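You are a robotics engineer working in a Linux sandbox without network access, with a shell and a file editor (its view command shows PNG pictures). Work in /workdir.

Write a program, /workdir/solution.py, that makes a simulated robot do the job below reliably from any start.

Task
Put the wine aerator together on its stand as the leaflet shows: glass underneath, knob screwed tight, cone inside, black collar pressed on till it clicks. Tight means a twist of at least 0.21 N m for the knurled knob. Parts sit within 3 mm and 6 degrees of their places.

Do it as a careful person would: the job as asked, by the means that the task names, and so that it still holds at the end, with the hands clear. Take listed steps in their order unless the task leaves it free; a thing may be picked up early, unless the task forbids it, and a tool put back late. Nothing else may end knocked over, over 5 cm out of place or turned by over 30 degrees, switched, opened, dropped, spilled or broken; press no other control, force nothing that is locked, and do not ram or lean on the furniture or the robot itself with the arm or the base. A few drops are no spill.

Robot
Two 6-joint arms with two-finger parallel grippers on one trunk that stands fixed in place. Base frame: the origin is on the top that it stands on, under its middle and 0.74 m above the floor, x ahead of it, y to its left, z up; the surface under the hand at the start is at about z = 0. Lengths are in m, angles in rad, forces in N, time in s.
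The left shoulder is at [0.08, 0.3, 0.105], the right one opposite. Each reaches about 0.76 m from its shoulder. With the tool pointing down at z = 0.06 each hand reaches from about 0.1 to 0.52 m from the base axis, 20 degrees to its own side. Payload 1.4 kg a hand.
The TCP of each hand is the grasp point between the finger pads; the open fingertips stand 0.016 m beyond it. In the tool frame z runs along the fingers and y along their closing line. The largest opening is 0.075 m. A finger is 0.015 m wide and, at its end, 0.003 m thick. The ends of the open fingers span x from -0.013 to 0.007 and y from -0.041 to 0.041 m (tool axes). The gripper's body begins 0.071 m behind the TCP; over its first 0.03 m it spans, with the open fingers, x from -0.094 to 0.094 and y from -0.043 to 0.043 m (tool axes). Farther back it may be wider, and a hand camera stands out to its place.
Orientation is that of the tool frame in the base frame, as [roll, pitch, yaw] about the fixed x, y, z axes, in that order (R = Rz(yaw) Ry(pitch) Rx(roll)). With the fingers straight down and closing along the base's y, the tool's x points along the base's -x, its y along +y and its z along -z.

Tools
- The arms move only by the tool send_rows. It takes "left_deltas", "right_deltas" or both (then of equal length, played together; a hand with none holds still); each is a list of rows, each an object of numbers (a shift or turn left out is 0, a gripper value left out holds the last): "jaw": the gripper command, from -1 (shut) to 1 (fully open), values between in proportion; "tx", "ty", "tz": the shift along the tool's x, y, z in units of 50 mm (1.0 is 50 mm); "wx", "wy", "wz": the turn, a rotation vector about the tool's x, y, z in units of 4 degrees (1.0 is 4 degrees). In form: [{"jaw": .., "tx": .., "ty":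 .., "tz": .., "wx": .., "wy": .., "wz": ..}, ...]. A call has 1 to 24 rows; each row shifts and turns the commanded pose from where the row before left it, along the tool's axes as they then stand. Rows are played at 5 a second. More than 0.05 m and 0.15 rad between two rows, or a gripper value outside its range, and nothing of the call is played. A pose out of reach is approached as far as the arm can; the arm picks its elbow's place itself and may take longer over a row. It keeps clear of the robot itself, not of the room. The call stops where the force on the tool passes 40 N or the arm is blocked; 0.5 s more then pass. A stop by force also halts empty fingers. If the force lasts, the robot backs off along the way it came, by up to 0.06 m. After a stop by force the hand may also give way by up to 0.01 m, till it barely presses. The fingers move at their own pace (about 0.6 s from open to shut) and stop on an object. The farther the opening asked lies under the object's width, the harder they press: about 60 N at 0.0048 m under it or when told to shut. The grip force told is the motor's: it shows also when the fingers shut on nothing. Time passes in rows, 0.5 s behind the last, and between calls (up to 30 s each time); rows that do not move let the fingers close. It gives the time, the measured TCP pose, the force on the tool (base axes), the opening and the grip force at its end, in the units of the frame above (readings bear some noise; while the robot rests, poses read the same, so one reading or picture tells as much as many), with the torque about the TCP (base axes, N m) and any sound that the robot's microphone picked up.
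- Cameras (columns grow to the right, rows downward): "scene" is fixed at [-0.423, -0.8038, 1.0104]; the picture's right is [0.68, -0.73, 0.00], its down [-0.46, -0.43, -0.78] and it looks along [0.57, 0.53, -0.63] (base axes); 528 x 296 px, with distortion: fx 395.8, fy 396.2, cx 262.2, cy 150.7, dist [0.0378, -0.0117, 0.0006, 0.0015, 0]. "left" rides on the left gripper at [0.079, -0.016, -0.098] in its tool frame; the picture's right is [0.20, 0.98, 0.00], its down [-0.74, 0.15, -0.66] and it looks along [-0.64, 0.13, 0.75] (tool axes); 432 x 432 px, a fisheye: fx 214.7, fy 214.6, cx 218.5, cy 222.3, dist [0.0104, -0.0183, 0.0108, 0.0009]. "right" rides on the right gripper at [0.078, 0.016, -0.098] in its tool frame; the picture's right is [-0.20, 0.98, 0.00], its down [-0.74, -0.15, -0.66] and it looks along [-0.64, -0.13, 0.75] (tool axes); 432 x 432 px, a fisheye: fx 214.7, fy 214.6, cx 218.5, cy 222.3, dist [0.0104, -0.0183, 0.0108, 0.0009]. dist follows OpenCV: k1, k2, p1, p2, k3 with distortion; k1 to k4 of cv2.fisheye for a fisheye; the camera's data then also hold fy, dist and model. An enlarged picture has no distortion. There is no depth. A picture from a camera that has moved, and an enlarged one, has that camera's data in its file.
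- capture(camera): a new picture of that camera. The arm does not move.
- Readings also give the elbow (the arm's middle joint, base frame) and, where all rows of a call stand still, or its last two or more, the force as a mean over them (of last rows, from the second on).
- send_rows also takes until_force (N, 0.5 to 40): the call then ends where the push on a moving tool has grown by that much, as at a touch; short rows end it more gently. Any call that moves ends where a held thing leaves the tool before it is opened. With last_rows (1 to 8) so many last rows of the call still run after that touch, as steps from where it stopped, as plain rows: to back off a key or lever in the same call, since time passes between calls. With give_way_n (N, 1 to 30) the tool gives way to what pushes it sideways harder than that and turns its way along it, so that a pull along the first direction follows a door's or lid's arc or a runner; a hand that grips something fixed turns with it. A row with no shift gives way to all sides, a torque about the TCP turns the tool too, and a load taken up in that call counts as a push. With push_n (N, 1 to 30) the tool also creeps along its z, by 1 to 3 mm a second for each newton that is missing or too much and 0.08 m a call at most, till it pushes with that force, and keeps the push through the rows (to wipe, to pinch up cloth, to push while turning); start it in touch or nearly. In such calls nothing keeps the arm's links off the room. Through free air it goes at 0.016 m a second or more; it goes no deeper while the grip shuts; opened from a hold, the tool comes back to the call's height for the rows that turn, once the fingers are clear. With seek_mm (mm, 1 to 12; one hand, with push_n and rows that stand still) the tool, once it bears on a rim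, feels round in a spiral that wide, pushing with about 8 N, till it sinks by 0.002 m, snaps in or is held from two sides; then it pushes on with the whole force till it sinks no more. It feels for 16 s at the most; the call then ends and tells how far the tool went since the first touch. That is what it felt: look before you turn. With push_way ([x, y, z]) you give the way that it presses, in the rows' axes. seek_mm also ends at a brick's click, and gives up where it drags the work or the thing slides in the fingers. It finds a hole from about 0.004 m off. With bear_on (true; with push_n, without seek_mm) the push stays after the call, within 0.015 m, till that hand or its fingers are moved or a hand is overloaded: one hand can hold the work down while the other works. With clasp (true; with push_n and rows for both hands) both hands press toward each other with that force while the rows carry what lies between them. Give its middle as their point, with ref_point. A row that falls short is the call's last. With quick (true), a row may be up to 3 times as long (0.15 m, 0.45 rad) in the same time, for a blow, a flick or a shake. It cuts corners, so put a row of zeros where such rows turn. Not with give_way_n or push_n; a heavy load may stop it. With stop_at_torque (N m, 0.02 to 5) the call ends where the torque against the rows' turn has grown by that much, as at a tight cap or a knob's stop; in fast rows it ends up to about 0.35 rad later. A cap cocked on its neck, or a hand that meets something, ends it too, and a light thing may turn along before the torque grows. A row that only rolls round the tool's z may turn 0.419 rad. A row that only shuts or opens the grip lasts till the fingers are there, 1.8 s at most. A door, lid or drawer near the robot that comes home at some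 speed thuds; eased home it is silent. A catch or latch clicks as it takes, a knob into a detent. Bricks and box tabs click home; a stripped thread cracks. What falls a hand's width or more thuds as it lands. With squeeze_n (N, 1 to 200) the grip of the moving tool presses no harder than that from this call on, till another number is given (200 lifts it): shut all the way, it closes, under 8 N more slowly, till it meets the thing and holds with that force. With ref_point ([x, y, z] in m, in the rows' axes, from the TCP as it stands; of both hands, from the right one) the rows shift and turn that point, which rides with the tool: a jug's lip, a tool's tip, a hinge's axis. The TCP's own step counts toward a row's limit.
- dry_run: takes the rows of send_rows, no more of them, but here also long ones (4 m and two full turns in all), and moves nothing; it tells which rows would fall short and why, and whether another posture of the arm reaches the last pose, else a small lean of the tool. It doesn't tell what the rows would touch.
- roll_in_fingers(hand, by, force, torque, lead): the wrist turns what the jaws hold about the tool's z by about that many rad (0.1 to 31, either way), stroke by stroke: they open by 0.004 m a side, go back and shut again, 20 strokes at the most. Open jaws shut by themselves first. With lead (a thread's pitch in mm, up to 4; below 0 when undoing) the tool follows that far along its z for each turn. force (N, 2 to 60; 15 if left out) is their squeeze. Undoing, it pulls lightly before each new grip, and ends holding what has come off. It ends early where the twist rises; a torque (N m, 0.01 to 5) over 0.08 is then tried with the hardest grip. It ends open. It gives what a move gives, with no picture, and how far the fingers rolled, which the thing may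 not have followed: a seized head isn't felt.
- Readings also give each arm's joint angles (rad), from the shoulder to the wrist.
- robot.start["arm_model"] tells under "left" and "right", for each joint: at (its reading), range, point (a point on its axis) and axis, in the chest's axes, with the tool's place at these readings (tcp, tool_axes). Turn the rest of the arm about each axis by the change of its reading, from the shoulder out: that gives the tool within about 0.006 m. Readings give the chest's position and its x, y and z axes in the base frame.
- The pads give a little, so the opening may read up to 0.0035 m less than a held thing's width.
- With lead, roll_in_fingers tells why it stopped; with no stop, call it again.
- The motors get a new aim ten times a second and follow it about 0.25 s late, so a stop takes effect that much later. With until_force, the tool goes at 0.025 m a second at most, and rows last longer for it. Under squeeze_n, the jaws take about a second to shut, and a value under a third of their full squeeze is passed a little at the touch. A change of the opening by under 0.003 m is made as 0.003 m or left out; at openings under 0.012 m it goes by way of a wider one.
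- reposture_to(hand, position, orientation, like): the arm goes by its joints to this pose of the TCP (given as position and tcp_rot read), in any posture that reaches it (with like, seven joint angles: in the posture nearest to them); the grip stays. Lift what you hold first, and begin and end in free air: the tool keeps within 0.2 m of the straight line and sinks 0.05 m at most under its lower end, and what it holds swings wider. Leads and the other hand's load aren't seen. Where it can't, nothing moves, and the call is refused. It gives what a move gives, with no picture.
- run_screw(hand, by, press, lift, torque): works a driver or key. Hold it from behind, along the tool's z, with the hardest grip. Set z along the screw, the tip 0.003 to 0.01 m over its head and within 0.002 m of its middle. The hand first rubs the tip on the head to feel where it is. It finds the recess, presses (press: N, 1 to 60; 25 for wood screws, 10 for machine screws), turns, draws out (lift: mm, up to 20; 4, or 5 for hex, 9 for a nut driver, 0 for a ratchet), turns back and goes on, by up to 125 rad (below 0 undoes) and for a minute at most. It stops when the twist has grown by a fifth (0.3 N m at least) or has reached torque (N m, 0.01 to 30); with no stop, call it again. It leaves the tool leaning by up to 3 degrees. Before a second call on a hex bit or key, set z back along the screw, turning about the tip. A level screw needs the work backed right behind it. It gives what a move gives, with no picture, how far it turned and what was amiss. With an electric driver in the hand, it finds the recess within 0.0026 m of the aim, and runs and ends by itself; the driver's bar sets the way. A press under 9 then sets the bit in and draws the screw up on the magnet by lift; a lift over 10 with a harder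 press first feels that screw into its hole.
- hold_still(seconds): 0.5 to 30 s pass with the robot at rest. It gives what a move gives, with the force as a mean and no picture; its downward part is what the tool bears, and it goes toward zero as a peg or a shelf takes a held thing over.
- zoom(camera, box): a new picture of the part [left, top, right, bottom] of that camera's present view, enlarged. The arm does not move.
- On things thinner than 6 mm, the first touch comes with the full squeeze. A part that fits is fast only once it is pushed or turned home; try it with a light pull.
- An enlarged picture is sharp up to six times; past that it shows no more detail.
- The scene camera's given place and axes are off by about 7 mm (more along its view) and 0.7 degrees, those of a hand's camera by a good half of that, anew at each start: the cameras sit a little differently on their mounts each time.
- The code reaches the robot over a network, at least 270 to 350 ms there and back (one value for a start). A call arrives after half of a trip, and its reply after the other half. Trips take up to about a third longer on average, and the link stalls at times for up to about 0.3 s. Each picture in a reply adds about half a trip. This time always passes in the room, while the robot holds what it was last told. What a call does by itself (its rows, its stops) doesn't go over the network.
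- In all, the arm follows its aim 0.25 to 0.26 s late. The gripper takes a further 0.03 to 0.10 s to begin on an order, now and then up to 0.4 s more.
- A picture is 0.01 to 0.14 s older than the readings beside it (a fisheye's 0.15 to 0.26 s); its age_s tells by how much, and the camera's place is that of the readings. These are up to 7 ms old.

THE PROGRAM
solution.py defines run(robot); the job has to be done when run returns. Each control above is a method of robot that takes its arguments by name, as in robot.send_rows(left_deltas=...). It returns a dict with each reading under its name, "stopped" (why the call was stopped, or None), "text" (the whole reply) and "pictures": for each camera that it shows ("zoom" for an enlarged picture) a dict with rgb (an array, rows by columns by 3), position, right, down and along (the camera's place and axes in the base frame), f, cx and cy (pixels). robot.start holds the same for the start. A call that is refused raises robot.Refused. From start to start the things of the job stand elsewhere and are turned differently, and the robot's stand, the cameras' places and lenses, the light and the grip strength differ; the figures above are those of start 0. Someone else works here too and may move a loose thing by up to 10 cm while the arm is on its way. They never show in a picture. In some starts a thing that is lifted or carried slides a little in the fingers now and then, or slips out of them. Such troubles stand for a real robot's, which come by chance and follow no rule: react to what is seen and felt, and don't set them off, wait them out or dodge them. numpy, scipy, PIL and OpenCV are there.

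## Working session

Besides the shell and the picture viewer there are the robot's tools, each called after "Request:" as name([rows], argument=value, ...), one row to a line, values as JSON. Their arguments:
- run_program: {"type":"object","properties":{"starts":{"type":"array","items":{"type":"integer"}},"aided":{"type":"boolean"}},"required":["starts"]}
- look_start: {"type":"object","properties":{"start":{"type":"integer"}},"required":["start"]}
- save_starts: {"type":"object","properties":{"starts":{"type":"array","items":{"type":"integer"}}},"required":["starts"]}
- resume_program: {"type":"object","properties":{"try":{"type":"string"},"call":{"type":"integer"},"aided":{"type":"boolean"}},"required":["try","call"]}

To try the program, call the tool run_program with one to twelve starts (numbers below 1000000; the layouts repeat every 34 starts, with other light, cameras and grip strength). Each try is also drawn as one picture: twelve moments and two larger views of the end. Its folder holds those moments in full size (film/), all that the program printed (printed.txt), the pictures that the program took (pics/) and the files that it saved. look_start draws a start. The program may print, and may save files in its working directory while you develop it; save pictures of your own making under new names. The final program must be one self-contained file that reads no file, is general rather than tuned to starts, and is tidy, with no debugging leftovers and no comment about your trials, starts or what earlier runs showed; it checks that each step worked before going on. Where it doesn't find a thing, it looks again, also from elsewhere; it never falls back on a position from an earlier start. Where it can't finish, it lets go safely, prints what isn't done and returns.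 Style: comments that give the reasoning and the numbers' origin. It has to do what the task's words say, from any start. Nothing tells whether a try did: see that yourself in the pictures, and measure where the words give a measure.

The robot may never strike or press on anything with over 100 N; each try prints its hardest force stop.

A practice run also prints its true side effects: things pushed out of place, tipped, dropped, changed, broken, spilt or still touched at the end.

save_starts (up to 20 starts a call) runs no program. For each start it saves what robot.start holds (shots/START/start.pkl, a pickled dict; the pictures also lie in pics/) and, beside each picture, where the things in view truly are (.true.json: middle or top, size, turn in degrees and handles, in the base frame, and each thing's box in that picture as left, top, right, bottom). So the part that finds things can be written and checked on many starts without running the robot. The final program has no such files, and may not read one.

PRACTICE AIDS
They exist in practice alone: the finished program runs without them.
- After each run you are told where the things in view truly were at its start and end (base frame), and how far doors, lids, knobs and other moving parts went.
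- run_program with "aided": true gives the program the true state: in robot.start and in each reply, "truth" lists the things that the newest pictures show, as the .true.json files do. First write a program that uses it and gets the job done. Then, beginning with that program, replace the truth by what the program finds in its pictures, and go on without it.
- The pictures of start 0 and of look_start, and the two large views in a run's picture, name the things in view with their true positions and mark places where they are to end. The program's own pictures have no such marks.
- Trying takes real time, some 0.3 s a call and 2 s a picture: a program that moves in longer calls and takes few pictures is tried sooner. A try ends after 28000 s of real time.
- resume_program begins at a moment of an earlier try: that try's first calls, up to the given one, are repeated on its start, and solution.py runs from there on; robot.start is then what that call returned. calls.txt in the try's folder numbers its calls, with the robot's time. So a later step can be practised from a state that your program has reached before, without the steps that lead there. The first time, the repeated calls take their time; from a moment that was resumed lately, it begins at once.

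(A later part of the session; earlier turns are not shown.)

```bash
cd /workdir && cat src/belief.py src/plan.py
```

```text
def spread(mm, degrees):
    """A covariance of shifts and turns from their standard deviations, one or three of each."""
    return np.diag(np.r_[np.broadcast_to(mm, 3) / 1000, np.radians(np.broadcast_to(degrees, 3))] ** 2)


class Belief:
    """One Kalman filter over all that is uncertain: the cameras' mounts, the arms' joints and the things.

    Each frame has a pose in its parent (None is the table) and six error states; an arm has six for its
    joints' offsets and six for their play. As all share one covariance, an error that is common to a held
    part and its seat drops out of the move between them."""

    def __init__(self):
        self.parent, self.local, self.joints = {}, {}, {}
        self.error = {hand + kind: np.zeros(6) for hand in SIDE for kind in (" offset", " play")}
        self.error.update({name + " size": np.zeros(1) for name in SHAPES})
        widths = dict.fromkeys(["scene camera", "left camera", "right camera", *SHAPES], 6) | {name: len(x) for name, x in self.error.items()}
        self.slot = {name: slice(end - widths[name], end) for name, end in zip(widths, itertools.accumulate(widths.values()))}
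        self.P = np.zeros((sum(widths.values()),) * 2)
        for hand in SIDE:
            self.redraw(hand + " offset", np.diag([0.03] * 5 + [0.05]) ** 2)
            self.relax(hand)
        for name in SHAPES:
            self.redraw(name + " size", SIZE ** 2)

    def loosen(self, name, cov):
        self.P[self.slot[name], self.slot[name]] += cov

    def redraw(self, name, cov):
        """Drop all that was learnt of these states."""
        self.P[self.slot[name]] = self.P[:, self.slot[name]] = 0
        self.loosen(name, cov)
        if name in self.error:
            self.error[name][:] = 0

    def put(self, name, parent, T, cov):
        self.parent[name], self.local[name] = parent, T
        self.redraw(name, cov)

    def forget(self, name):
        self.parent.pop(name, None)
        self.local.pop(name, None)

    def correction(self, hand):
        return self.error[hand + " offset"] + self.error[hand + " play"]

    def frame(self, name):
        """A frame's pose, and the twists by which it moves with each state."""
        if name is None or name in SIDE:
            J = np.zeros((6, len(self.P)))
            if name is None:
                return np.eye(4), J
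            q = self.joints[name] + self.correction(name)
            J[:, self.slot[name + " offset"]] = J[:, self.slot[name + " play"]] = joint_twists(name, q)
            return fk(name, q), J
        T, J = self.frame(self.parent[name])
        T = T @ self.local[name]
        J[:, self.slot[name]] += own_twists(T)
        return T, J

    def pose(self, name):
        return self.frame(name)[0]

    def seen_from(self, name, other):
        """A frame's pose, and its shift and turn against another frame for each state."""
        T, J = self.frame(name)
        return T, about(T[:3, 3]) @ (J - self.frame(other)[1])

    def doubt(self, name, other):
        D = self.seen_from(name, other)[1]
        return D @ self.P @ D.T

    def moved(self, hand, q):
        """Take new joint readings. The play is drawn anew as a joint turns; sag makes the offsets drift."""
        travel = abs(q - self.joints.get(hand, q))
        self.joints[hand] = q
        s, keep = self.slot[hand + " play"], np.exp(-np.maximum(travel - 0.001, 0) / 0.08)
        self.error[hand + " play"] *= keep
        self.P[s] *= keep[:, None]
        self.P[:, s] *= keep
        self.loosen(hand + " play", np.diag(1 - keep ** 2) * PLAY ** 2)
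        self.loosen(hand + " offset", np.eye(6) * DRIFT ** 2 * min(np.linalg.norm(travel), 1))

    def relax(self, hand, size=PLAY):
        """Draw the play anew: under load the links give way beyond what the motors read, and spring back after."""
        self.redraw(hand + " play", np.eye(6) * size ** 2)

    def root(self, name):
        """The thing on the table or in a hand that this one rides on."""
        return self.root(self.parent[name]) if self.parent[name] in SHAPES else name

    def learn(self, D, H, g):
        """Take a measurement of D x in information form: its cost is x' D' H D x / 2 - g' D x."""
        K = self.P @ D.T @ np.linalg.inv(np.eye(len(H)) + H @ D @ self.P @ D.T)
        x = K @ g
        self.P -= K @ H @ D @ self.P
        self.P = (self.P + self.P.T) / 2
        for name, s in self.slot.items():
            if name in self.error:
                self.error[name] += x[s]
            elif name in self.local:
                self.local[name] = self.local[name] @ pose(rot(x[s][3:]), x[s][:3])

@dataclasses.dataclass
class Grip:
    """A way to hold a part."""
    hand: str
    tool: np.ndarray   # the tool's pose in the part's frame
    width: float
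    cost: float
    bite: np.ndarray   # the point between the pads, in the part's frame
    turns: float       # how freely the part turns about its axis there, from 0 to 1
    key: tuple         # what tells it from the part's other grips

    def play(self, mm, degrees):
        """A covariance for the part's pose in the fingers. They centre it and square it up, but let it slide and swivel."""
        closing = self.tool[:3, 1]
        A = own_twists(pose(np.c_[np.cross(closing, UP), closing, UP], self.bite))
        return A @ spread(mm * np.array([1, 0.3, 1]), degrees * np.array([0.3, 1, self.turns])) @ A.T

    @property
    def opening(self):
        """Coming in, the jaws leave 9 mm a side for what is not known of the part's place."""
        return min(self.width + 0.018, 0.075)

    @property
    def parting(self):
        """Letting go, 6 mm a side will do, and 4 mm on the cone's stem."""
        return min(self.width + (0.012 if self.width > 0.015 else 0.008), 0.075)


@dataclasses.dataclass
class Visit:
    """How a hand comes to a part, or leaves it, at one place."""
    cost: float
    grip: Grip
    spin: np.ndarray = None   # a turn about the part's axis under which it looks the same
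    way: np.ndarray = None    # from the grip to where the open jaws are clear of it


@dataclasses.dataclass
class Plan:
    """How to take a part and set it down: in its seat, or at a spot on the table."""
    cost: float
    take: Visit = None
    give: Visit = None
    spot: np.ndarray = None


def cheapest(options):
    return min((option for option in options if np.isfinite(option.cost)), key=lambda option: option.cost, default=None)


def spins(name):
    n = STEPS[name].ways or 36
    return turn(2, np.arange(n) * 2 * np.pi / n)


def grips(name, steep=False):
    """The jaws close across the part's axis and lean about their closing line.

    With a positive lean the camera is low and sees under the part; about 30 degrees is best for that, and for the
    wrist's reach over the stand. Steep leans are for a part that lies on its side."""
    step = STEPS[name]
    leans = (-55, -42, -30, -18, -5, 10, 20, 28, 36, 43, 48, 53, 60) + ((-85, -70, 68, 76, 88) if steep else ())
    for k, (bite, width, turns) in enumerate(step.bites):
        for a, lean, hand in itertools.product(np.radians(turns), leans, SIDE):
            tool = shift(*np.array(bite) / 1000) @ turn(2, a) @ turn(1, np.pi - np.radians(lean)) @ shift(z=-step.pad / 1000)
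            turning = 0 if not step.ways else 1 if len(turns) > 2 else 0.05
            cost = 0.4 * k + abs(np.sin(a)) + abs(lean - 30) / 60
            yield Grip(hand, tool, width / 1000, cost, np.array(bite) / 1000, turning, (hand, k, a, lean))


def moved_by(T, way):
    return pose(p=way) @ T


def push_bias(hand, q, point, force):
    """By how much the soft joints' aim has to lead for the tool to bear straight down at a point."""
    return joint_twists(hand, q).T @ np.r_[-force * UP, np.cross(point, -force * UP)] / STIFFNESS


def outside(hull, P):
    """How far points lie outside a convex outline on the table."""
    return (P[..., :2] @ hull.equations[:, :2].T + hull.equations[:, 2]).max(-1)


class Planner:
    """Finds grips and paths that are in reach and keep clear of all that the belief holds."""

    def __init__(self, belief):
        self.belief = belief
        self.rest = {hand: belief.joints[hand] for hand in SIDE}
        around = np.array([unit(v) for v in itertools.product((-1, 0, 1), repeat=2)])
        robot = np.vstack([MAST_BALLS[:, :4], *(np.column_stack(arm_balls(hand, self.rest[hand], 0.075)[:2]) for hand in SIDE)])
        plates = [(0.06 + x, 0.3 * s + y) for x in (-0.035, 0.035) for y in (-0.1, 0.1) for s in (1, -1)]
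        self.free = ConvexHull(np.vstack([(robot[:, None, :2] + robot[:, None, 3:] * around).reshape(-1, 2), plates]))
        self.table, self.floor, self.caution = None, 0, 1
        self.failed = collections.Counter()
        self.barred = {hand: [] for hand in SIDE}

    def map_room(self):
        """Walls may be near, but none runs between the robot and the things; between the things there is table."""
        things = self.things()
        feet = {name: apply(T, SHAPES[name].skin)[:, :2] for name, T in things.items()}
        self.free = ConvexHull(np.vstack([self.free.points, *feet.values()]))
        self.table = ConvexHull(np.vstack([*feet.values(), [(0.06, -0.2), (0.06, 0.2), (0.2, 0)]]))

    def solve(self, hand, T):
        """The joints as they are to read for a true tool pose, and their margin to the limits."""
        q, margin = ik(hand, T)
        q = q - self.belief.correction(hand)
        return q, np.minimum(margin + 0.03, np.minimum(q - Q_LOW, Q_HIGH - q).min(-1))

    def things(self, without=()):
        b = self.belief
        return {name: b.pose(name) for name in SHAPES if name in b.local and name not in without and b.parent[name] not in SIDE}

    def clearance(self, hand, Q, opening, things, other_joints, load=None):
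        """For each row of joints: the least room beyond the wanted air, up to 0.03 m, and the reach out of known space."""
        P, radii, air = arm_balls(hand, Q + self.belief.correction(hand), opening, load)
        gap = P[..., 2] - self.floor
        need = radii + self.caution * air
        for name, T in things.items():
            shape = SHAPES[name]
            near = np.linalg.norm(P - apply(T, shape.middle), axis=-1) < shape.radius + need + 0.03
            if near.any():
                gap[near] = np.minimum(gap[near], shape.distance(apply(inv(T), P[near])) - (0.015 if name == "leaflet" else 0))
        other = OTHER[hand]
        centres, r, _ = arm_balls(other, other_joints, 0.075)
        fixed = np.vstack([MAST_BALLS[:12, :4] + [0, 0, 0, 0.004], np.c_[centres, r + 0.02][r > 0.01]])
        big = radii > 0.0025
        gap[:, big] = np.minimum(gap[:, big], Balls(fixed[:, :3], fixed[:, 3]).distance(P[:, big]))
        own = len(UPPER_BALLS) + len(FORE_BALLS)
        gap[:, own:] = np.minimum(gap[:, own:], guard_distance(P[:, own:]) + 0.012 * (1 - self.caution))
        for k in range(len(UPPER_BALLS)):
            gap[:, own + 2:] = np.minimum(gap[:, own + 2:], np.linalg.norm(P[:, own + 2:] - P[:, k:k + 1], axis=-1) - radii[k])
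        return np.minimum((gap - need).min(-1), 0.03), np.maximum(outside(self.free, P[:, big]) + radii[big], 0).max(-1)

    def cost(self, hand, stations, opening, things):
        """What speaks against each of several series of tool poses; infinite where one is out of reach or collides."""
        Q, margin = self.solve(hand, stations)
        margin = margin.min(0)
        cost = 3 * np.maximum(0.3 - margin, 0) + 0.5 * abs(Q[0, :, 4]) + 0.15 * abs(Q[0, :, 5])
        cost[margin < 0.05] = np.inf
        for q in self.barred[hand]:
            cost += 5 * np.exp(-(((Q - q) / 0.5) ** 2).sum(-1)).max(0)
        room, over = np.ones(len(cost)), np.zeros(len(cost))
        for rows in Q:
            ok = np.isfinite(cost)
            if not ok.any():
                break
            r, o = self.clearance(hand, rows[ok], opening, things, self.rest[OTHER[hand]])
            room[ok], over[ok] = np.minimum(room[ok], r), np.maximum(over[ok], o)
            cost[(room < 0) | (over > 0.12)] = np.inf
        return cost + 100 * np.maximum(0.004 - room, 0) + 12 * over

    def visit(self, name, grip, T, rise, opening, turns=None, extra=None):
        """The best way to have the part at pose T in this grip, with room to raise it and for the open jaws to come or go.

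        The jaws come along their own line; where the arm lacks the reach for that, from above or level."""
        turns = spins(name) if turns is None else turns
        tool = T @ turns @ grip.tool
        things = {**self.things(), name: T}
        cost = self.cost(grip.hand, np.array([moved_by(tool, u * rise * UP) for u in (0, 0.5, 1)]), opening, things)
        cost += 0 if extra is None else extra(tool)
        best = np.argsort(cost)[:min(8, np.isfinite(cost).sum())]
        back = -tool[best, :3, 2]
        options = []
        for k, way in enumerate((back, 0.7 * unit(0.2 * back + UP), unit(back * [1, 1, 0.25]))):
            stations = np.array([moved_by(tool[best], u * STAND_OFF * way) for u in (0.3, 0.6, 1)])
            total = grip.cost + self.failed[name, grip.key] + cost[best] + 0.5 * self.cost(grip.hand, stations, opening, things) + 0.5 * k
            options += [Visit(c, grip, turns[i], STAND_OFF * w) for c, i, w in zip(total, best, way)]
        return cheapest(options) or Visit(np.inf, grip)

    def rise(self, name):
        """How far a part is lifted straight up; from a seat it has to come all the way out."""
        return 0.03 if self.belief.parent[name] is None else STEPS[name].depth / 1000 + HOVER

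    def above(self, hand, T, opening):
        """The joints for a pose 30 mm over this one, or for as far up as the arm has the reach and the room."""
        Q, margin = self.solve(hand, moved_by(T, np.outer([0, 0.01, 0.02, 0.03], UP)))
        room = self.clearance(hand, Q, opening, self.things(), self.belief.joints[OTHER[hand]])[0]
        return Q[np.cumprod((margin > 0.05) & (room > 0))[1:].sum()]

    def take(self, name, grip):
        return self.visit(name, grip, self.belief.pose(name), self.rise(name), grip.opening)

    def give(self, name, grip):
        """How to set a part into its seat, with the seat's mouth in the camera's view and, for the collar, room to press."""
        step = STEPS[name]
        T = self.belief.pose(step.on) @ seat_of(name)
        mouth = T[:3, 3] + step.depth / 1000 * UP

        def extra(tool):
            ray = unit(apply(inv(moved_by(tool, (step.depth / 1000 + 0.004) * UP) @ MOUNT[grip.hand]), mouth[None])[:, 0])
            cost = 10 * np.maximum(np.arccos(ray[:, 2]) - 0.7, 0)
            if name == "collar":
                Q = self.solve(grip.hand, tool)[0]
                Q = Q + [push_bias(grip.hand, q, mouth, PRESS) for q in Q]
                cost += 20 * np.maximum(0.05 - np.minimum(Q - Q_LOW, Q_HIGH - Q).min(-1), 0)
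            return cost

        return self.visit(name, grip, T, step.depth / 1000 + HOVER, grip.parting, extra=extra)

    def relay(self, name, takes, gives, later):
        """A free place on the table where one grip can set the part down and another can take it up again later."""
        shape, things = SHAPES[name], {**later.things([name]), **self.things([name])}
        rests = RESTS[name][:2 if name == "column" else 1]
        rng = np.random.default_rng(0)
        kind = rng.integers(len(rests), size=4000)
        poses = pose(p=rng.uniform([0.05, -0.7, 0], [0.6, 0.7, 0], (4000, 3))) @ turn(2, rng.uniform(0, 2 * np.pi, 4000)) @ rests[kind]
        P = apply(poses, shape.skin)
        robot = np.vstack([MAST_BALLS[:2], *FOOT_BALLS.values()])
        room = np.min([Balls(robot[:, :3], robot[:, 3] + 0.05).distance(P), *(SHAPES[n].distance(apply(inv(T), P)) for n, T in things.items())], (0, 2))
        good = np.nonzero((room > 0.03) & (outside(self.table, P).max(1) < 0))[0][:500 if STEPS[name].ways else 80]
        # Stood on end, the column tips at 7 degrees: that is the last choice.
        poses, total, chosen = poses[good], 8 * np.maximum(0.08 - room[good], 0) + 7 * kind[good], []
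        for planner, visits in ((self, takes), (later, gives))[:2 if gives else 1]:
            visits = [v for hand in SIDE for v in sorted((v for v in visits if v.grip.hand == hand), key=lambda v: v.cost)[:12]]
            costs, things = [], planner.things([name])
            for v in visits:
                tool = (poses[:, None] @ spins(name)[::1 if STEPS[name].ways else 2] @ v.grip.tool).reshape(-1, 4, 4)
                stations = np.array([tool, moved_by(tool, 0.03 * UP), moved_by(tool, -STAND_OFF * tool[:, :3, 2])])
                costs.append(v.cost + planner.cost(v.grip.hand, stations, v.grip.opening, things).reshape(len(poses), -1).min(1))
            total = total + np.min(costs, 0)
            chosen.append([visits[i] for i in np.argmin(costs, 0)])
        for i in np.argsort(total)[:min(10, np.isfinite(total).sum())]:
            give = self.visit(name, chosen[0][i].grip, poses[i], 0.03, chosen[0][i].grip.opening)
            if np.isfinite(give.cost):
                return Plan(total[i] + 3, chosen[0][i], give, poses[i])
        return Plan(np.inf)

    def takes(self, name):
        lying = self.belief.pose(name)[2, 2] < 0.7
        return [take for grip in grips(name, lying or name == "column") if np.isfinite((take := self.take(name, grip)).cost)]

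    def gives(self, name):
        return [give for grip in grips(name, name == "column") if np.isfinite((give := self.give(name, grip)).cost)]

    def direct(self, name, takes):
        return cheapest(Plan(take.cost + give.cost, take, give) for take in takes for give in [self.give(name, take.grip)])

    def plan(self, name, held=None):
        """How to bring a part to its seat; by way of the table, where no one grip serves well at both ends."""
        takes = [Visit(0, held)] if held else self.takes(name)
        plans = [self.direct(name, takes) or Plan(np.inf)]
        if plans[0].cost > 9 and takes and (gives := self.gives(name)):
            plans.append(self.relay(name, takes, gives, self))
        return cheapest(plans)

    def somehow(self, planning, *arguments):
        """Plan with all the air that is wanted round the arm; in a tight spot, with less."""
        for self.caution in (1, 0.6, 0.25):
            if found := planning(*arguments):
                break
        self.caution = 1
        return found

    def rescue(self, name):
        """How to move a part now, if the growing stand would bar the way to it by the time of its step."""
        later = copy.copy(self)
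        later.belief = copy.deepcopy(self.belief)
        for other in itertools.takewhile(name.__ne__, STEPS):
            later.belief.put(other, STEPS[other].on, seat_of(other), spread(0, 0))
        costs = [min((take.cost for take in planner.takes(name)), default=np.inf) for planner in (self, later)]
        if costs[1] > costs[0] + 1.5 and (gives := later.gives(name)):
            return cheapest([self.relay(name, self.takes(name), gives, later)])
        return None

    def strokes(self):
        """The grip, the arrival and half the arc for turning the knob; 100 degrees at most, for the wrist's sake."""
        step = np.radians(5)
        turns, things = turn(2, np.arange(72) * step), self.things()
        options = []
        for grip in grips("knob"):
            ends = [self.belief.pose("column") @ shift(z=z) for z in (KNOB_HOME, seat_of("knob")[2, 3])]
            cost = self.cost(grip.hand, np.array([T @ turns @ grip.tool for T in ends]), grip.parting, {n: T for n, T in things.items() if n != "knob"})
            for half in (10, 8, 6, 4, 3):
                worst = np.max([np.roll(cost, k) for k in range(-half, half + 1)], 0)
                if np.isfinite(worst.min()):
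                    visit = self.visit("knob", grip, ends[1], 0, grip.opening, turns[[worst.argmin()]])
                    visit.cost, visit.half = visit.cost + worst.min() + 16 / half, half * step
                    options.append(visit)
        return cheapest(options)

    def choose_rest(self, hand):
        """A high pose for the idle arm: out of the other's way to the stand, inside the space that is known to be free,
        and with its camera on the stand. Each time this is asked anew, the directions that were chosen before count less."""
        bends = ((-0.15, 1.25, 1.2), (-0.15, 1.25, 1.4), (-0.15, 0.85, 1.3))
        Q = np.array([[yaw, *bend, side, roll] for yaw in np.radians(np.arange(-60, 91, 15)) for bend in bends
                      for side in (0, -0.4, 0.4, -0.8, 0.8) for roll in (0, -0.8, 0.8, -1.5, 1.5)])
        room, over = self.clearance(hand, Q, 0.075, self.things(), self.rest[OTHER[hand]])
        P, base = arm_balls(hand, Q, 0.075)[0][:, len(UPPER_BALLS):], self.belief.pose("base")[:3, 3]
        lane = np.linspace(base + 0.25 * UP, [0.06, -0.3 * SIDE[hand], 0.35], 6)
        far = np.linalg.norm(P[:, :, None] - lane, axis=-1).min(1)
        rays = unit(apply(inv(fk(hand, Q) @ MOUNT[hand]), base + np.outer([0, 0.2], UP)))
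        askew = np.clip(np.arccos(rays[..., 2]).max(1) - 0.65, 0, 1)
        cost = 100 * (0.03 - room) + 12 * over + 5 * np.maximum(0.4 - far[:, 0], 0) + 8 * np.maximum(0.25 - far.min(1), 0)
        cost += askew + abs(Q[:, [0, 4, 5]]) @ [0.1, 0.1, 0.03] + [self.failed[hand, round(yaw / 0.6)] for yaw in Q[:, 0]]
        self.rest[hand] = Q[cost.argmin()]
        self.failed[hand, round(self.rest[hand][0] / 0.6)] += 1

    def lookouts(self, hand):
        """High poses from which a hand's camera looks down over the table, and what speaks against each."""
        bends = ((-0.15, 1.25, 1.45), (-0.5, 1.7, 1.45), (0.1, 1.3, 1.45))
        Q = np.array([[yaw, *bend, side, 0] for yaw in np.radians(np.arange(-75, 91, 15)) for bend in bends for side in (0, -0.35, 0.35)])
        room, over = self.clearance(hand, Q, 0.075, self.things(), self.belief.joints[OTHER[hand]])
        good = (room > 0.02) & (over < 0.1)
        return Q[good], 10 * over[good]

    def path(self, hand, start, goal, opening, load=None):
        """Joint waypoints from start to goal, or None: the shortest way through a net of poses, its legs checked as needed.

        The net is first made of raised and drawn-in poses over both ends, then also of random ones near these."""
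        things, other = self.things(), self.belief.joints[OTHER[hand]]
        ends = np.array([start, goal])
        room, over = self.clearance(hand, ends, opening, things, other, load)

        def vias(q):
            T = fk(hand, q)
            inward = np.r_[[0.06, 0.3 * SIDE[hand]] - T[:2, 3], 0]
            moves = [z * UP + pull * unit(inward) for z in (0.03, 0.07, 0.13, 0.22, 0.32) for pull in (0, np.linalg.norm(inward) - 0.27)]
            return [*ik(hand, moved_by(T, moves))[0], [q[0], -0.15, 1.25, 1.2, 0, 0], [q[0], -0.15, 0.85, 1.3, 0, 0]]

        def allowed(Q, most, limit):
            """The room asked for grows from what there is at the ends to the most on the way."""
            away = np.linalg.norm(fk(hand, Q)[:, None, :3, 3] - fk(hand, ends)[:, :3, 3], axis=-1)
            wanted = np.minimum((room - 0.003 + 7 * most * away).min(1), most)
            have, out = self.clearance(hand, Q, opening, things, other, load)
            return (have >= wanted) & (out < over.max() + limit)

        rng = np.random.default_rng(0)
        seeds = np.array([*ends, *vias(start), *vias(goal)])
        for extra, most, limit in ((0, 0.02, 0.02), (0, 0.02, 0.06), (120, 0.015, 0.06), (200, 0.006, 0.15)):
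            nodes = seeds[rng.integers(len(seeds), size=extra)] + rng.normal(size=(extra, 6)) * rng.uniform(0.05, 0.4, (extra, 1))
            nodes = np.clip(np.vstack([seeds[2:], nodes]), Q_LOW + 0.06, Q_HIGH - 0.06)
            nodes = np.vstack([ends, nodes[allowed(nodes, most, limit)]])
            tips = fk(hand, nodes)[:, :3, 3]
            length = np.linalg.norm(tips - tips[:, None], axis=-1) + 0.05 * abs(nodes - nodes[:, None]).sum(-1) + 0.03
            checked = set()
            for _ in range(600):
                before = dijkstra(length, indices=1, return_predecessors=True)[1]
                if before[0] < 0:
                    break
                way = [0]
                while way[-1] != 1:
                    way.append(before[way[-1]])
                legs = [leg for leg in zip(way, way[1:]) if leg not in checked]
                if not legs:
                    return nodes[way]
                i, j = legs[-1] if legs[-1][1] == 1 else legs[0]
                if allowed(np.linspace(nodes[i], nodes[j], 2 + int(abs(nodes[i] - nodes[j]).max() / 0.04)), most, limit).all():
                    checked |= {(i, j), (j, i)}
                else:
                    length[i, j] = length[j, i] = np.inf
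        return None
```

```bash
cd /workdir && cat src/rig.py src/spot.py
```

```text
class Trouble(Exception):
    """A step did not go as planned; the job takes stock and goes on from what it then sees."""


class Rig:
    """The robot's arms and cameras, tied to the belief."""

    def __init__(self, robot):
        self.robot, self.belief, self.opening, self.grip, self.heard = robot, Belief(), {}, {}, ""
        self.read(robot.start)
        self.planner = Planner(self.belief)
        self.aim = {hand: read_pose(robot.start, hand) for hand in SIDE}
        self.lens = {camera: View(picture) for camera, picture in robot.start["pictures"].items()}
        T = self.lens["scene"].T
        self.belief.put("scene camera", None, T, spread(np.array([7, 7, 14]), 0.7))
        for hand in SIDE:
            self.belief.put(hand + " camera", hand, MOUNT[hand], spread(3.5, 0.35))

    def read(self, reply):
        self.reply = reply
        for hand in SIDE:
            q, finer = read_joints(reply, hand), ik(hand, read_pose(reply, hand))[0]
            self.belief.moved(hand, finer if abs(finer - q).max() < 0.02 else q)
            self.opening[hand] = reply[hand + "_gripper_width"]

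    def call(self, control, **arguments):
        try:
            reply = getattr(self.robot, control)(**arguments)
        except self.robot.Refused as refusal:
            raise Trouble(f"{control} was refused: {refusal}")
        self.heard += "".join(row for row in reply["text"].splitlines() if row.startswith("heard"))
        return reply

    def held(self, hand):
        return next((name for name in PARTS if self.belief.parent.get(name) == hand), None)

    def grasps(self, hand):
        """The pads give, so the opening reads up to 3.5 mm under the part's width."""
        return -0.005 < self.opening[hand] - self.grip[hand].width < 0.003

    # ---- moving

    def send(self, hand, rows, **options):
        for i in range(0, len(rows), 24):
            self.read(self.call("send_rows", **{hand + "_deltas": rows[i:i + 24]}, **options))
            if self.reply["stopped"]:
                self.aim[hand] = read_pose(self.reply, hand)
                raise Trouble(f"the {hand} arm stopped: {self.reply['stopped']}")
            # The robot's own guard holds a row back without stopping the call. A few millimetres of tremble don't matter.
            short = re.search(r"would meet.*?short by ([.\d]+) m", self.reply["text"])
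            if short and float(short[1]) > 0.007:
                self.aim[hand] = read_pose(self.reply, hand)
                self.planner.barred[hand].append(self.belief.joints[hand])
                raise Trouble(f"the {hand} arm comes too near the robot itself")

    def play(self, hand, Q):
        """Command these joint readings one after the other, as rows of at most 0.035 m and 0.12 rad."""
        rows = []
        for goal in fk(hand, Q):
            for T in line(self.aim[hand], goal, 0.035, 0.12):
                D = inv(self.aim[hand]) @ T
                steps = np.r_[D[:3, 3] / 0.05, rotvec(D[:3, :3]) / np.radians(4)]
                rows.append(dict(zip(("tx", "ty", "tz", "wx", "wy", "wz"), steps.tolist())))
                self.aim[hand] = T
        self.send(hand, rows)

    def jaws(self, hand, opening, squeeze=200):
        self.send(hand, [{"jaw": float(np.clip(opening / 0.0375 - 1, -1, 1))}], squeeze_n=squeeze)

    def shaken(self, hand, Q, swing=0.9):
        """Joint waypoints with a tremble that lifts the joints' friction, dying away at the last one."""
        reach = np.linalg.norm(fk(hand, Q[-1])[:2, 3] - [0.06, 0.3 * SIDE[hand]])
        band = np.array([0.005, 0.002 + 0.031 * reach, -0.0115, 0.012, 0.010, 0.0085])
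        size = np.r_[np.full(len(Q) - 1, swing), np.linspace(1.85, 0.4, 12), 0]
        Q = np.vstack([Q, np.tile(Q[-1], (12, 1))])
        return Q + (size * (-1) ** np.arange(len(Q)))[:, None] * band

    def anchor(self, hand):
        """At rest in free air the tool hangs where its command puts it, so the reading tells the command's sag."""
        now = read_pose(self.reply, hand)
        d = between(self.aim[hand], now)
        self.aim[hand] = nudge(self.aim[hand], d * (0.4 if np.linalg.norm(d[:3]) < 0.002 else 0.8), self.aim[hand][:3, 3])

    def ease(self, hand, T, step=0.008, free=True, bias=0):
        """Go straight to a true tool pose, to about half a millimetre."""
        q = np.clip(self.planner.solve(hand, T)[0], Q_LOW + 0.02, Q_HIGH - 0.02)
        if np.linalg.norm(between(fk(hand, q + self.belief.correction(hand)), T)[:3]) > 0.02:
            raise Trouble(f"a pose is out of the {hand} arm's reach")
        self.play(hand, self.shaken(hand, ik(hand, line(self.aim[hand], fk(hand, q + bias), step, 0.05))[0]))
        if free:
            self.anchor(hand)

    def travel(self, hand, q):
        """Go round everything to these joint readings."""
        name = self.held(hand)
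        load = None if name is None else balls((apply(self.belief.local[name], SHAPES[name].skin), 3, 4))
        way = self.planner.path(hand, self.belief.joints[hand], q, self.opening[hand], load)
        if way is None:
            raise Trouble(f"the {hand} arm finds no free path")
        Q = []
        for a, b in zip(way, way[1:]):
            tips = fk(hand, np.linspace(a, b, 9))[:, :3, 3]
            n = int(max(np.linalg.norm(np.diff(tips, axis=0), axis=1).sum() / 0.022, abs(b - a).max() / 0.07)) + 2
            u = np.linspace(0, 1, n + 1)[1:, None]
            Q += [*(a + (b - a) * (u - 0.6 * np.sin(2 * np.pi * u) / (2 * np.pi))), b]
        self.play(hand, np.vstack([Q, self.shaken(hand, q[None])]))
        self.anchor(hand)

    # ---- looking

    def blank(self, camera):
        """The camera's view as it is believed to stand, without a new picture."""
        view = copy.copy(self.lens[camera])
        view.T = self.belief.pose(camera + " camera")
        view.camera = camera
        return view

    def picture(self, camera, P=None):
        """A new picture, enlarged so that it just holds the points P if they are given."""
        view = self.blank(camera)
        box = None if P is None else view.box(P)
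        if box is None:
            picture = self.call("capture", camera=camera)["pictures"][camera]
        else:
            picture = self.call("zoom", camera=camera, box=box)["pictures"]["zoom"]
        new = View(picture)
        new.T, new.camera = view.T, camera
        return new

    def screens(self, camera, name):
        """What may hide a thing from a camera: shape, pose and slack."""
        b = self.belief
        found = [(SHAPES[other], b.pose(other), -0.0003) for other in SHAPES if other in b.local and other != name]
        rough = [MAST_BALLS[:, :4], *(foot[:, :4] for foot in FOOT_BALLS.values())]
        for hand in SIDE:
            found.append((gripper(round(self.opening[hand] * 1000)), b.pose(hand), 0.0006 if hand == camera else 0.002))
            if hand != camera:
                centres, radii, _ = arm_balls(hand, b.joints[hand] + b.correction(hand), self.opening[hand])
                rough.append(np.c_[centres, radii][radii > 0.015])
        rough = np.vstack(rough)
        return found + [(Balls(rough[:, :3], rough[:, 3]), np.eye(4), 0.0)]

    def match(self, view, name, shape=None):
        """Fit a thing in a picture. Gives how good the fit is (None: out of sight) and what the belief could learn from it."""
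        b, frame = self.belief, view.camera + " camera"
        view.T = b.pose(frame)
        T0, D = b.seen_from(name, frame)
        screens = self.screens(view.camera, name) if shape is None else ()
        shape = shape or SHAPES[name]
        E = outline(view, shape, T0, screens)
        if len(E) < 25:
            return None, None, T0
        P = apply(T0, E[:, :3])
        if name in SHAPES:
            # A thing that is 1 % smaller than its model seems 1 % farther away.
            ray = P.mean(0) - view.T[:3, 3]
            T0, D[:3, b.slot[name + " size"]] = moved_by(T0, b.error[name + " size"] * ray), ray[:, None]
        floor = fit_floor(view, P, T0[:3, 3]) * {"glass": 5, "leaflet": 60}.get(name, 1)
        cov = D @ b.P @ D.T + floor + spread(0.3, 0.3)
        T, H, quality = locate(view, shape, T0, cov, screens)
        x, info = between(T0, T), np.linalg.inv(cov)
        self.note(view, name, T0, T, quality, x @ info @ x, len(E), cov)
        soften = np.linalg.inv(np.eye(6) + H @ floor)
        return quality * (x @ info @ x < 30), (D, soften @ H, soften @ (H + info) @ x), T

    def pushed(self, name, mm):
        """Allow that a thing on the table has been pushed a little, and turned by as many degrees."""
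        if self.belief.parent[name] is None:
            self.belief.loosen(name, on_table(self.belief.pose(name), mm, mm * (name in TURNED), 0))

    def jolted(self, name, mm, degrees):
        """Allow that a part has shifted in the fingers or in its seat."""
        grip = self.grip.get(self.belief.parent[name])
        self.belief.loosen(name, grip.play(mm, degrees) if grip else play_of(name, mm, degrees))

    def measure(self, view, name, roam=0, least=GOOD_FIT):
        """Learn from a thing's fit if that is good. With roam, a fit in doubt has to stand against the best one nearby."""
        b = self.belief
        quality, lesson, _ = self.match(view, name)
        if quality is None:
            return None
        if roam and quality < SURE_FIT:
            kept = b.P.copy()
            self.pushed(b.root(name), 8 if b.parent[name] is None else 4)
            if b.parent[name] in SIDE:
                self.jolted(name, 4 * roam, 6 * roam)
            elif b.parent[name]:
                self.jolted(name, 0.5, 1.2)
            rival = self.match(view, name)
            if (rival[0] or 0) > 1.25 * max(quality, GOOD_FIT):
                quality, lesson, _ = rival
            else:
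                b.P = kept
        # The edges of clear glass are faint: it fits about 0.7 times as well as the other parts.
        seen = bool(quality >= least * (0.7 if name == "glass" else 1))
        if seen:
            b.learn(*lesson)
        return seen

    def note(self, *a):
        pass

    def look(self, camera, names, P=None, roam=0, least=GOOD_FIT):
        """Measure things in one picture of the points P, or of the first thing as a whole."""
        view = self.blank(camera)
        T = self.belief.pose(names[0])
        E = outline(view, SHAPES[names[0]], T, self.screens(camera, names[0]), 2.0 if camera in SIDE else 0.7)
        if len(E) < 12:
            return dict.fromkeys(names)
        P = apply(T, E[:, :3]) if P is None else P
        doubt = self.belief.doubt(names[0], camera + " camera")[:3, :3]
        margin = 0.007 * max(roam, 1) + 2.5 * np.sqrt(np.trace(doubt) / 2)
        view = self.picture(camera, padded(P, margin))
        return {name: self.measure(view, name, roam, least) for name in names}

    def look_aside(self, hand, names, P=None):
        """Measure things with the two cameras that don't ride on this hand: they see what it can only judge by size."""
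        for camera in ("scene", OTHER[hand]):
            self.look(camera, names, P)

    def find_fingers(self, hand):
        """The open fingers in a hand's picture tell how its camera sits on the mount."""
        quality, lesson, _ = self.match(self.picture(hand), hand, gripper(round(self.opening[hand] * 1000), True))
        if (quality or 0) >= GOOD_FIT:
            self.belief.learn(*lesson)

    def say(self, *a):
        pass

# How each thing's pixels differ from the bare table's: least and most log brightness, log red and log blue.
STEEL = ((-1.2, -0.2, -0.04), (1.2, 0.03, 0.4))
COLOURS = {"leaflet": ((-0.35, -0.16, 0.04), (1.2, 0.0, 0.35)), "base": ((-1.9, -0.15, 0.0), (-0.3, 0.03, 0.35)), "body": ((-4, 0.38, -0.3), (0.2, 2.5, 1.2)),
           "arm": ((-2.0, 0.11, -0.38), (0.0, 0.38, 0.12)), "knob": ((-1.2, 0.08, -1.4), (0.6, 0.34, -0.36)),
           "collar": ((-4, -0.15, -0.2), (-0.7, 0.12, 0.3)), "column": STEEL, "dish": STEEL, "sieve": STEEL, "cone": ((-0.6, -0.2, -0.04), (1.2, 0.03, 0.3)),
           "glass": ((-0.6, -0.035, -0.05), (0.1, 0.035, 0.05))}
# Turned end for end about its middle or about these points, much of a long thing looks as before.
PIVOTS = {"base": [(0.04, 0, 0)], "column": [(0, 0, 0.065)], "arm": [(0.09, 0, 0)]}


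def table_grid(step):
    """Points of the table's plane on which a thing of the job can stand: round the front of the robot, a little beyond its reach."""
    x, y = np.meshgrid(np.arange(-0.15, 0.87, step), np.arange(-0.78, 0.78, step))
    return np.stack([x, y, 0 * x], -1)[np.hypot(x - 0.06, abs(y) - 0.3) < 0.8]


SPOTS = table_grid(0.03)


def turnable(name, T):
    """Whether it shows how a thing in this pose is turned on the table."""
    return name in TURNED or abs(T[2, 2]) < 0.99


def shadow(view, clouds):
    """Which pixels lie within the convex outline of one of these clouds of points."""
    mask = np.zeros(view.rgb.shape[:2], np.uint8)
    for P in clouds:
        C = apply(inv(view.T), P)
        if (C[:, 2] > 0.02).sum() > 2:
            cv2.fillConvexPoly(mask, cv2.convexHull(view.pixels(C[C[:, 2] > 0.02]).astype(np.int32)), 1)
    return mask > 0


def sample(view, image, P):
    """An image's values at points, and those of its border for points outside."""
    u = np.clip(view.project(P) + 0.5, 0, view.size - 1).astype(int)
    return image[u[..., 1], u[..., 0]]


def tints(view, free):
    """For each pixel the logarithms of its brightness, of its red and of its blue, each against the bare table's there."""
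    a = np.log(cv2.GaussianBlur(view.rgb, (0, 0), 0.6) + np.float32(6)) @ np.float32([[0, 1, 0], [1, -1, -1], [0, 0, 1]])
    near = SPOTS[np.argsort(np.linalg.norm(SPOTS - [0.27, 0, 0], axis=1))]
    near = near[sample(view, free, near)][:150]
    a -= np.median(sample(view, a, near), 0) if len(near) else 0
    tint = a
    # In shade the table is darker and warmer, so what counts as bare spreads into it round by round.
    for _ in range(3):
        bare = (free & (abs(tint) < [0.7, 0.04, 0.05]).all(2)).astype(np.float32)[..., None]
        small = cv2.resize(np.dstack([a * bare, bare]), None, fx=1 / 4, fy=1 / 4, interpolation=cv2.INTER_AREA)
        table = cv2.resize(cv2.GaussianBlur(small, (0, 0), 5), tuple(view.size.tolist()))
        tint = a - table[..., :3] / (table[..., 3:] + 0.001)
    return tint


def facing(name, poses, eye):
    """Round things, turned about their own axis so that they all show the eye the same side."""
    if name in TURNED:
        return poses
    to = apply(inv(poses), eye[None])[:, 0]
    return poses @ turn(2, np.arctan2(to[:, 1], to[:, 0]))


@functools.cache
def swatch(name):
    """Points at which a thing's colour is sampled: just under its skin, or on the leaflet's face."""
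    rng, shape = np.random.default_rng(0), SHAPES[name]
    if name == "leaflet":
        a, b, _, d = np.array(BOARD) / 1000
        return a + np.array(list(itertools.product(np.linspace(0.03, 0.97, 6), repeat=2))) @ [b - a, d - a]
    P = rng.uniform(shape.low, shape.high, (2000, 3))
    return P[abs(shape.distance(P) + 0.002) < 0.002][:30]


def search_step(name):
    return np.prod(SHAPES[name].high - SHAPES[name].low) ** (1 / 3) / 9


def bareness(view, free, tint, like, name, T):
    """The share of bare table round a part: there is little round a skirting board or a table's leg.

    Behind the leaflet there may be anything, only not more of its white."""
    P, step = apply(T, SHAPES[name].skin), min(search_step(name), 0.015)
    inner, outer = (shadow(view, [padded(P, k * step)]) for k in (1.5, 4))
    ring = outer & ~inner & free
    if not ring.any():
        return 0
    return 1 - 3 * like[ring].mean() if name == "leaflet" else (abs(tint[ring]) < [0.8, 0.05, 0.06]).all(1).mean()


def sightings(view, free, tint, name, rests, wanted, strictness):
    """The likeliest poses of a thing on the wanted spots: first by how much of it has its colours, then also by its edges."""
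    shape, eye, step = SHAPES[name], view.T[:3, 3], search_step(name)
    low, high = COLOURS[name]
    odd = (abs(tint) > [0.12, 0.04, 0.05]).any(2) | shape.clear
    like = free & odd & ((tint > low) & (tint < high)).all(2)
    pixels = step * view.f[0] / np.median(np.linalg.norm(wanted - eye, axis=1))
    patchy = cv2.blur(like.astype(np.float32), (int(6 * pixels) | 1,) * 2) > 0.1
    spots = table_grid(step)
    spots = spots[cKDTree(wanted).query(spots)[0] < 0.03 + 3 * step]
    found = []
    for rest in rests:
        P = spots[sample(view, patchy, spots + apply(rest, shape.middle))]
        n = int(5 * shape.radius / step) if turnable(name, rest) else 1
        for T in turn(2, np.arange(n) * 2 * np.pi / n) @ rest:
            shown, share = sample(view, np.dstack([free, like]), P[:, None] + apply(T, swatch(name))).mean(1).T
            good = (shown > (0.4 if name == "leaflet" else 0.7)) & (share > 0.5 * shown)
            if name == "leaflet":
                good &= unit(eye - P) @ T[:3, :3] @ [0, -0.89, 0.45] > 0.3
            found.append((moved_by(T, P[good]), share[good] / shown[good]))
    poses, score = map(np.concatenate, zip(*found))
    if not len(poses):
        return []
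    poses = facing(name, poses, eye)
    score *= shape.distance(apply(inv(poses), [(0, 0, 0.01), (0.06, 0.3, 0.01), (0.06, -0.3, 0.01)])).min(1) > 0.02
    eyes = apply(inv(poses), eye[None])[:, 0]
    sides = np.unique(np.rint(3 * unit(eyes - shape.middle)), axis=0, return_inverse=True)[1]
    for side in np.unique(sides):
        group = sides == side
        E = visible_edges(shape, eyes[group].mean(0), step)
        score[group] *= edge_scores(view, E, poses[group], float(np.clip(2 ** np.round(np.log2(pixels / 2)), 1, 16)))
    ends = apply(poses, [shape.low, shape.high] * np.array([name in TURNED, name == "leaflet", 1]))
    best, least = [], 0.02
    for _ in range(12):
        i = score.argmax()
        if score[i] > least and len(best) < 3 and bareness(view, free, tint, like, name, poses[i]) > 2.2 * strictness - 1.62:
            best.append(poses[i])
            least = max(least, 0.6 * score[i])
        score[np.linalg.norm(ends - ends[i], axis=2).max(1) < 2 * step + 0.5 * shape.radius] = 0
    return best


def rivals(name, T, tumbled):
    """What else a sighting could be: the column end for end, the dish for the sieve, a fallen part the other way up."""
    pivots = apply(T, [SHAPES[name].middle, *PIVOTS.get(name, [])])
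    flipped = [(name, pose(p=p) @ turn(2, np.pi) @ pose(p=-p) @ T) for p in pivots if turnable(name, T) and name != "leaflet"]
    kinds = ("dish", "sieve") if name in ("dish", "sieve") else (name,)
    return flipped + [(kind, moved_by(rest, pivots[0] * [1, 1, 0])) for kind in kinds for rest in RESTS[kind][:3 if tumbled else 1]
                      if not turnable(kind, rest) and (kind != name or rest[:3, 2] @ T[:3, 2] < 0.9)]
```

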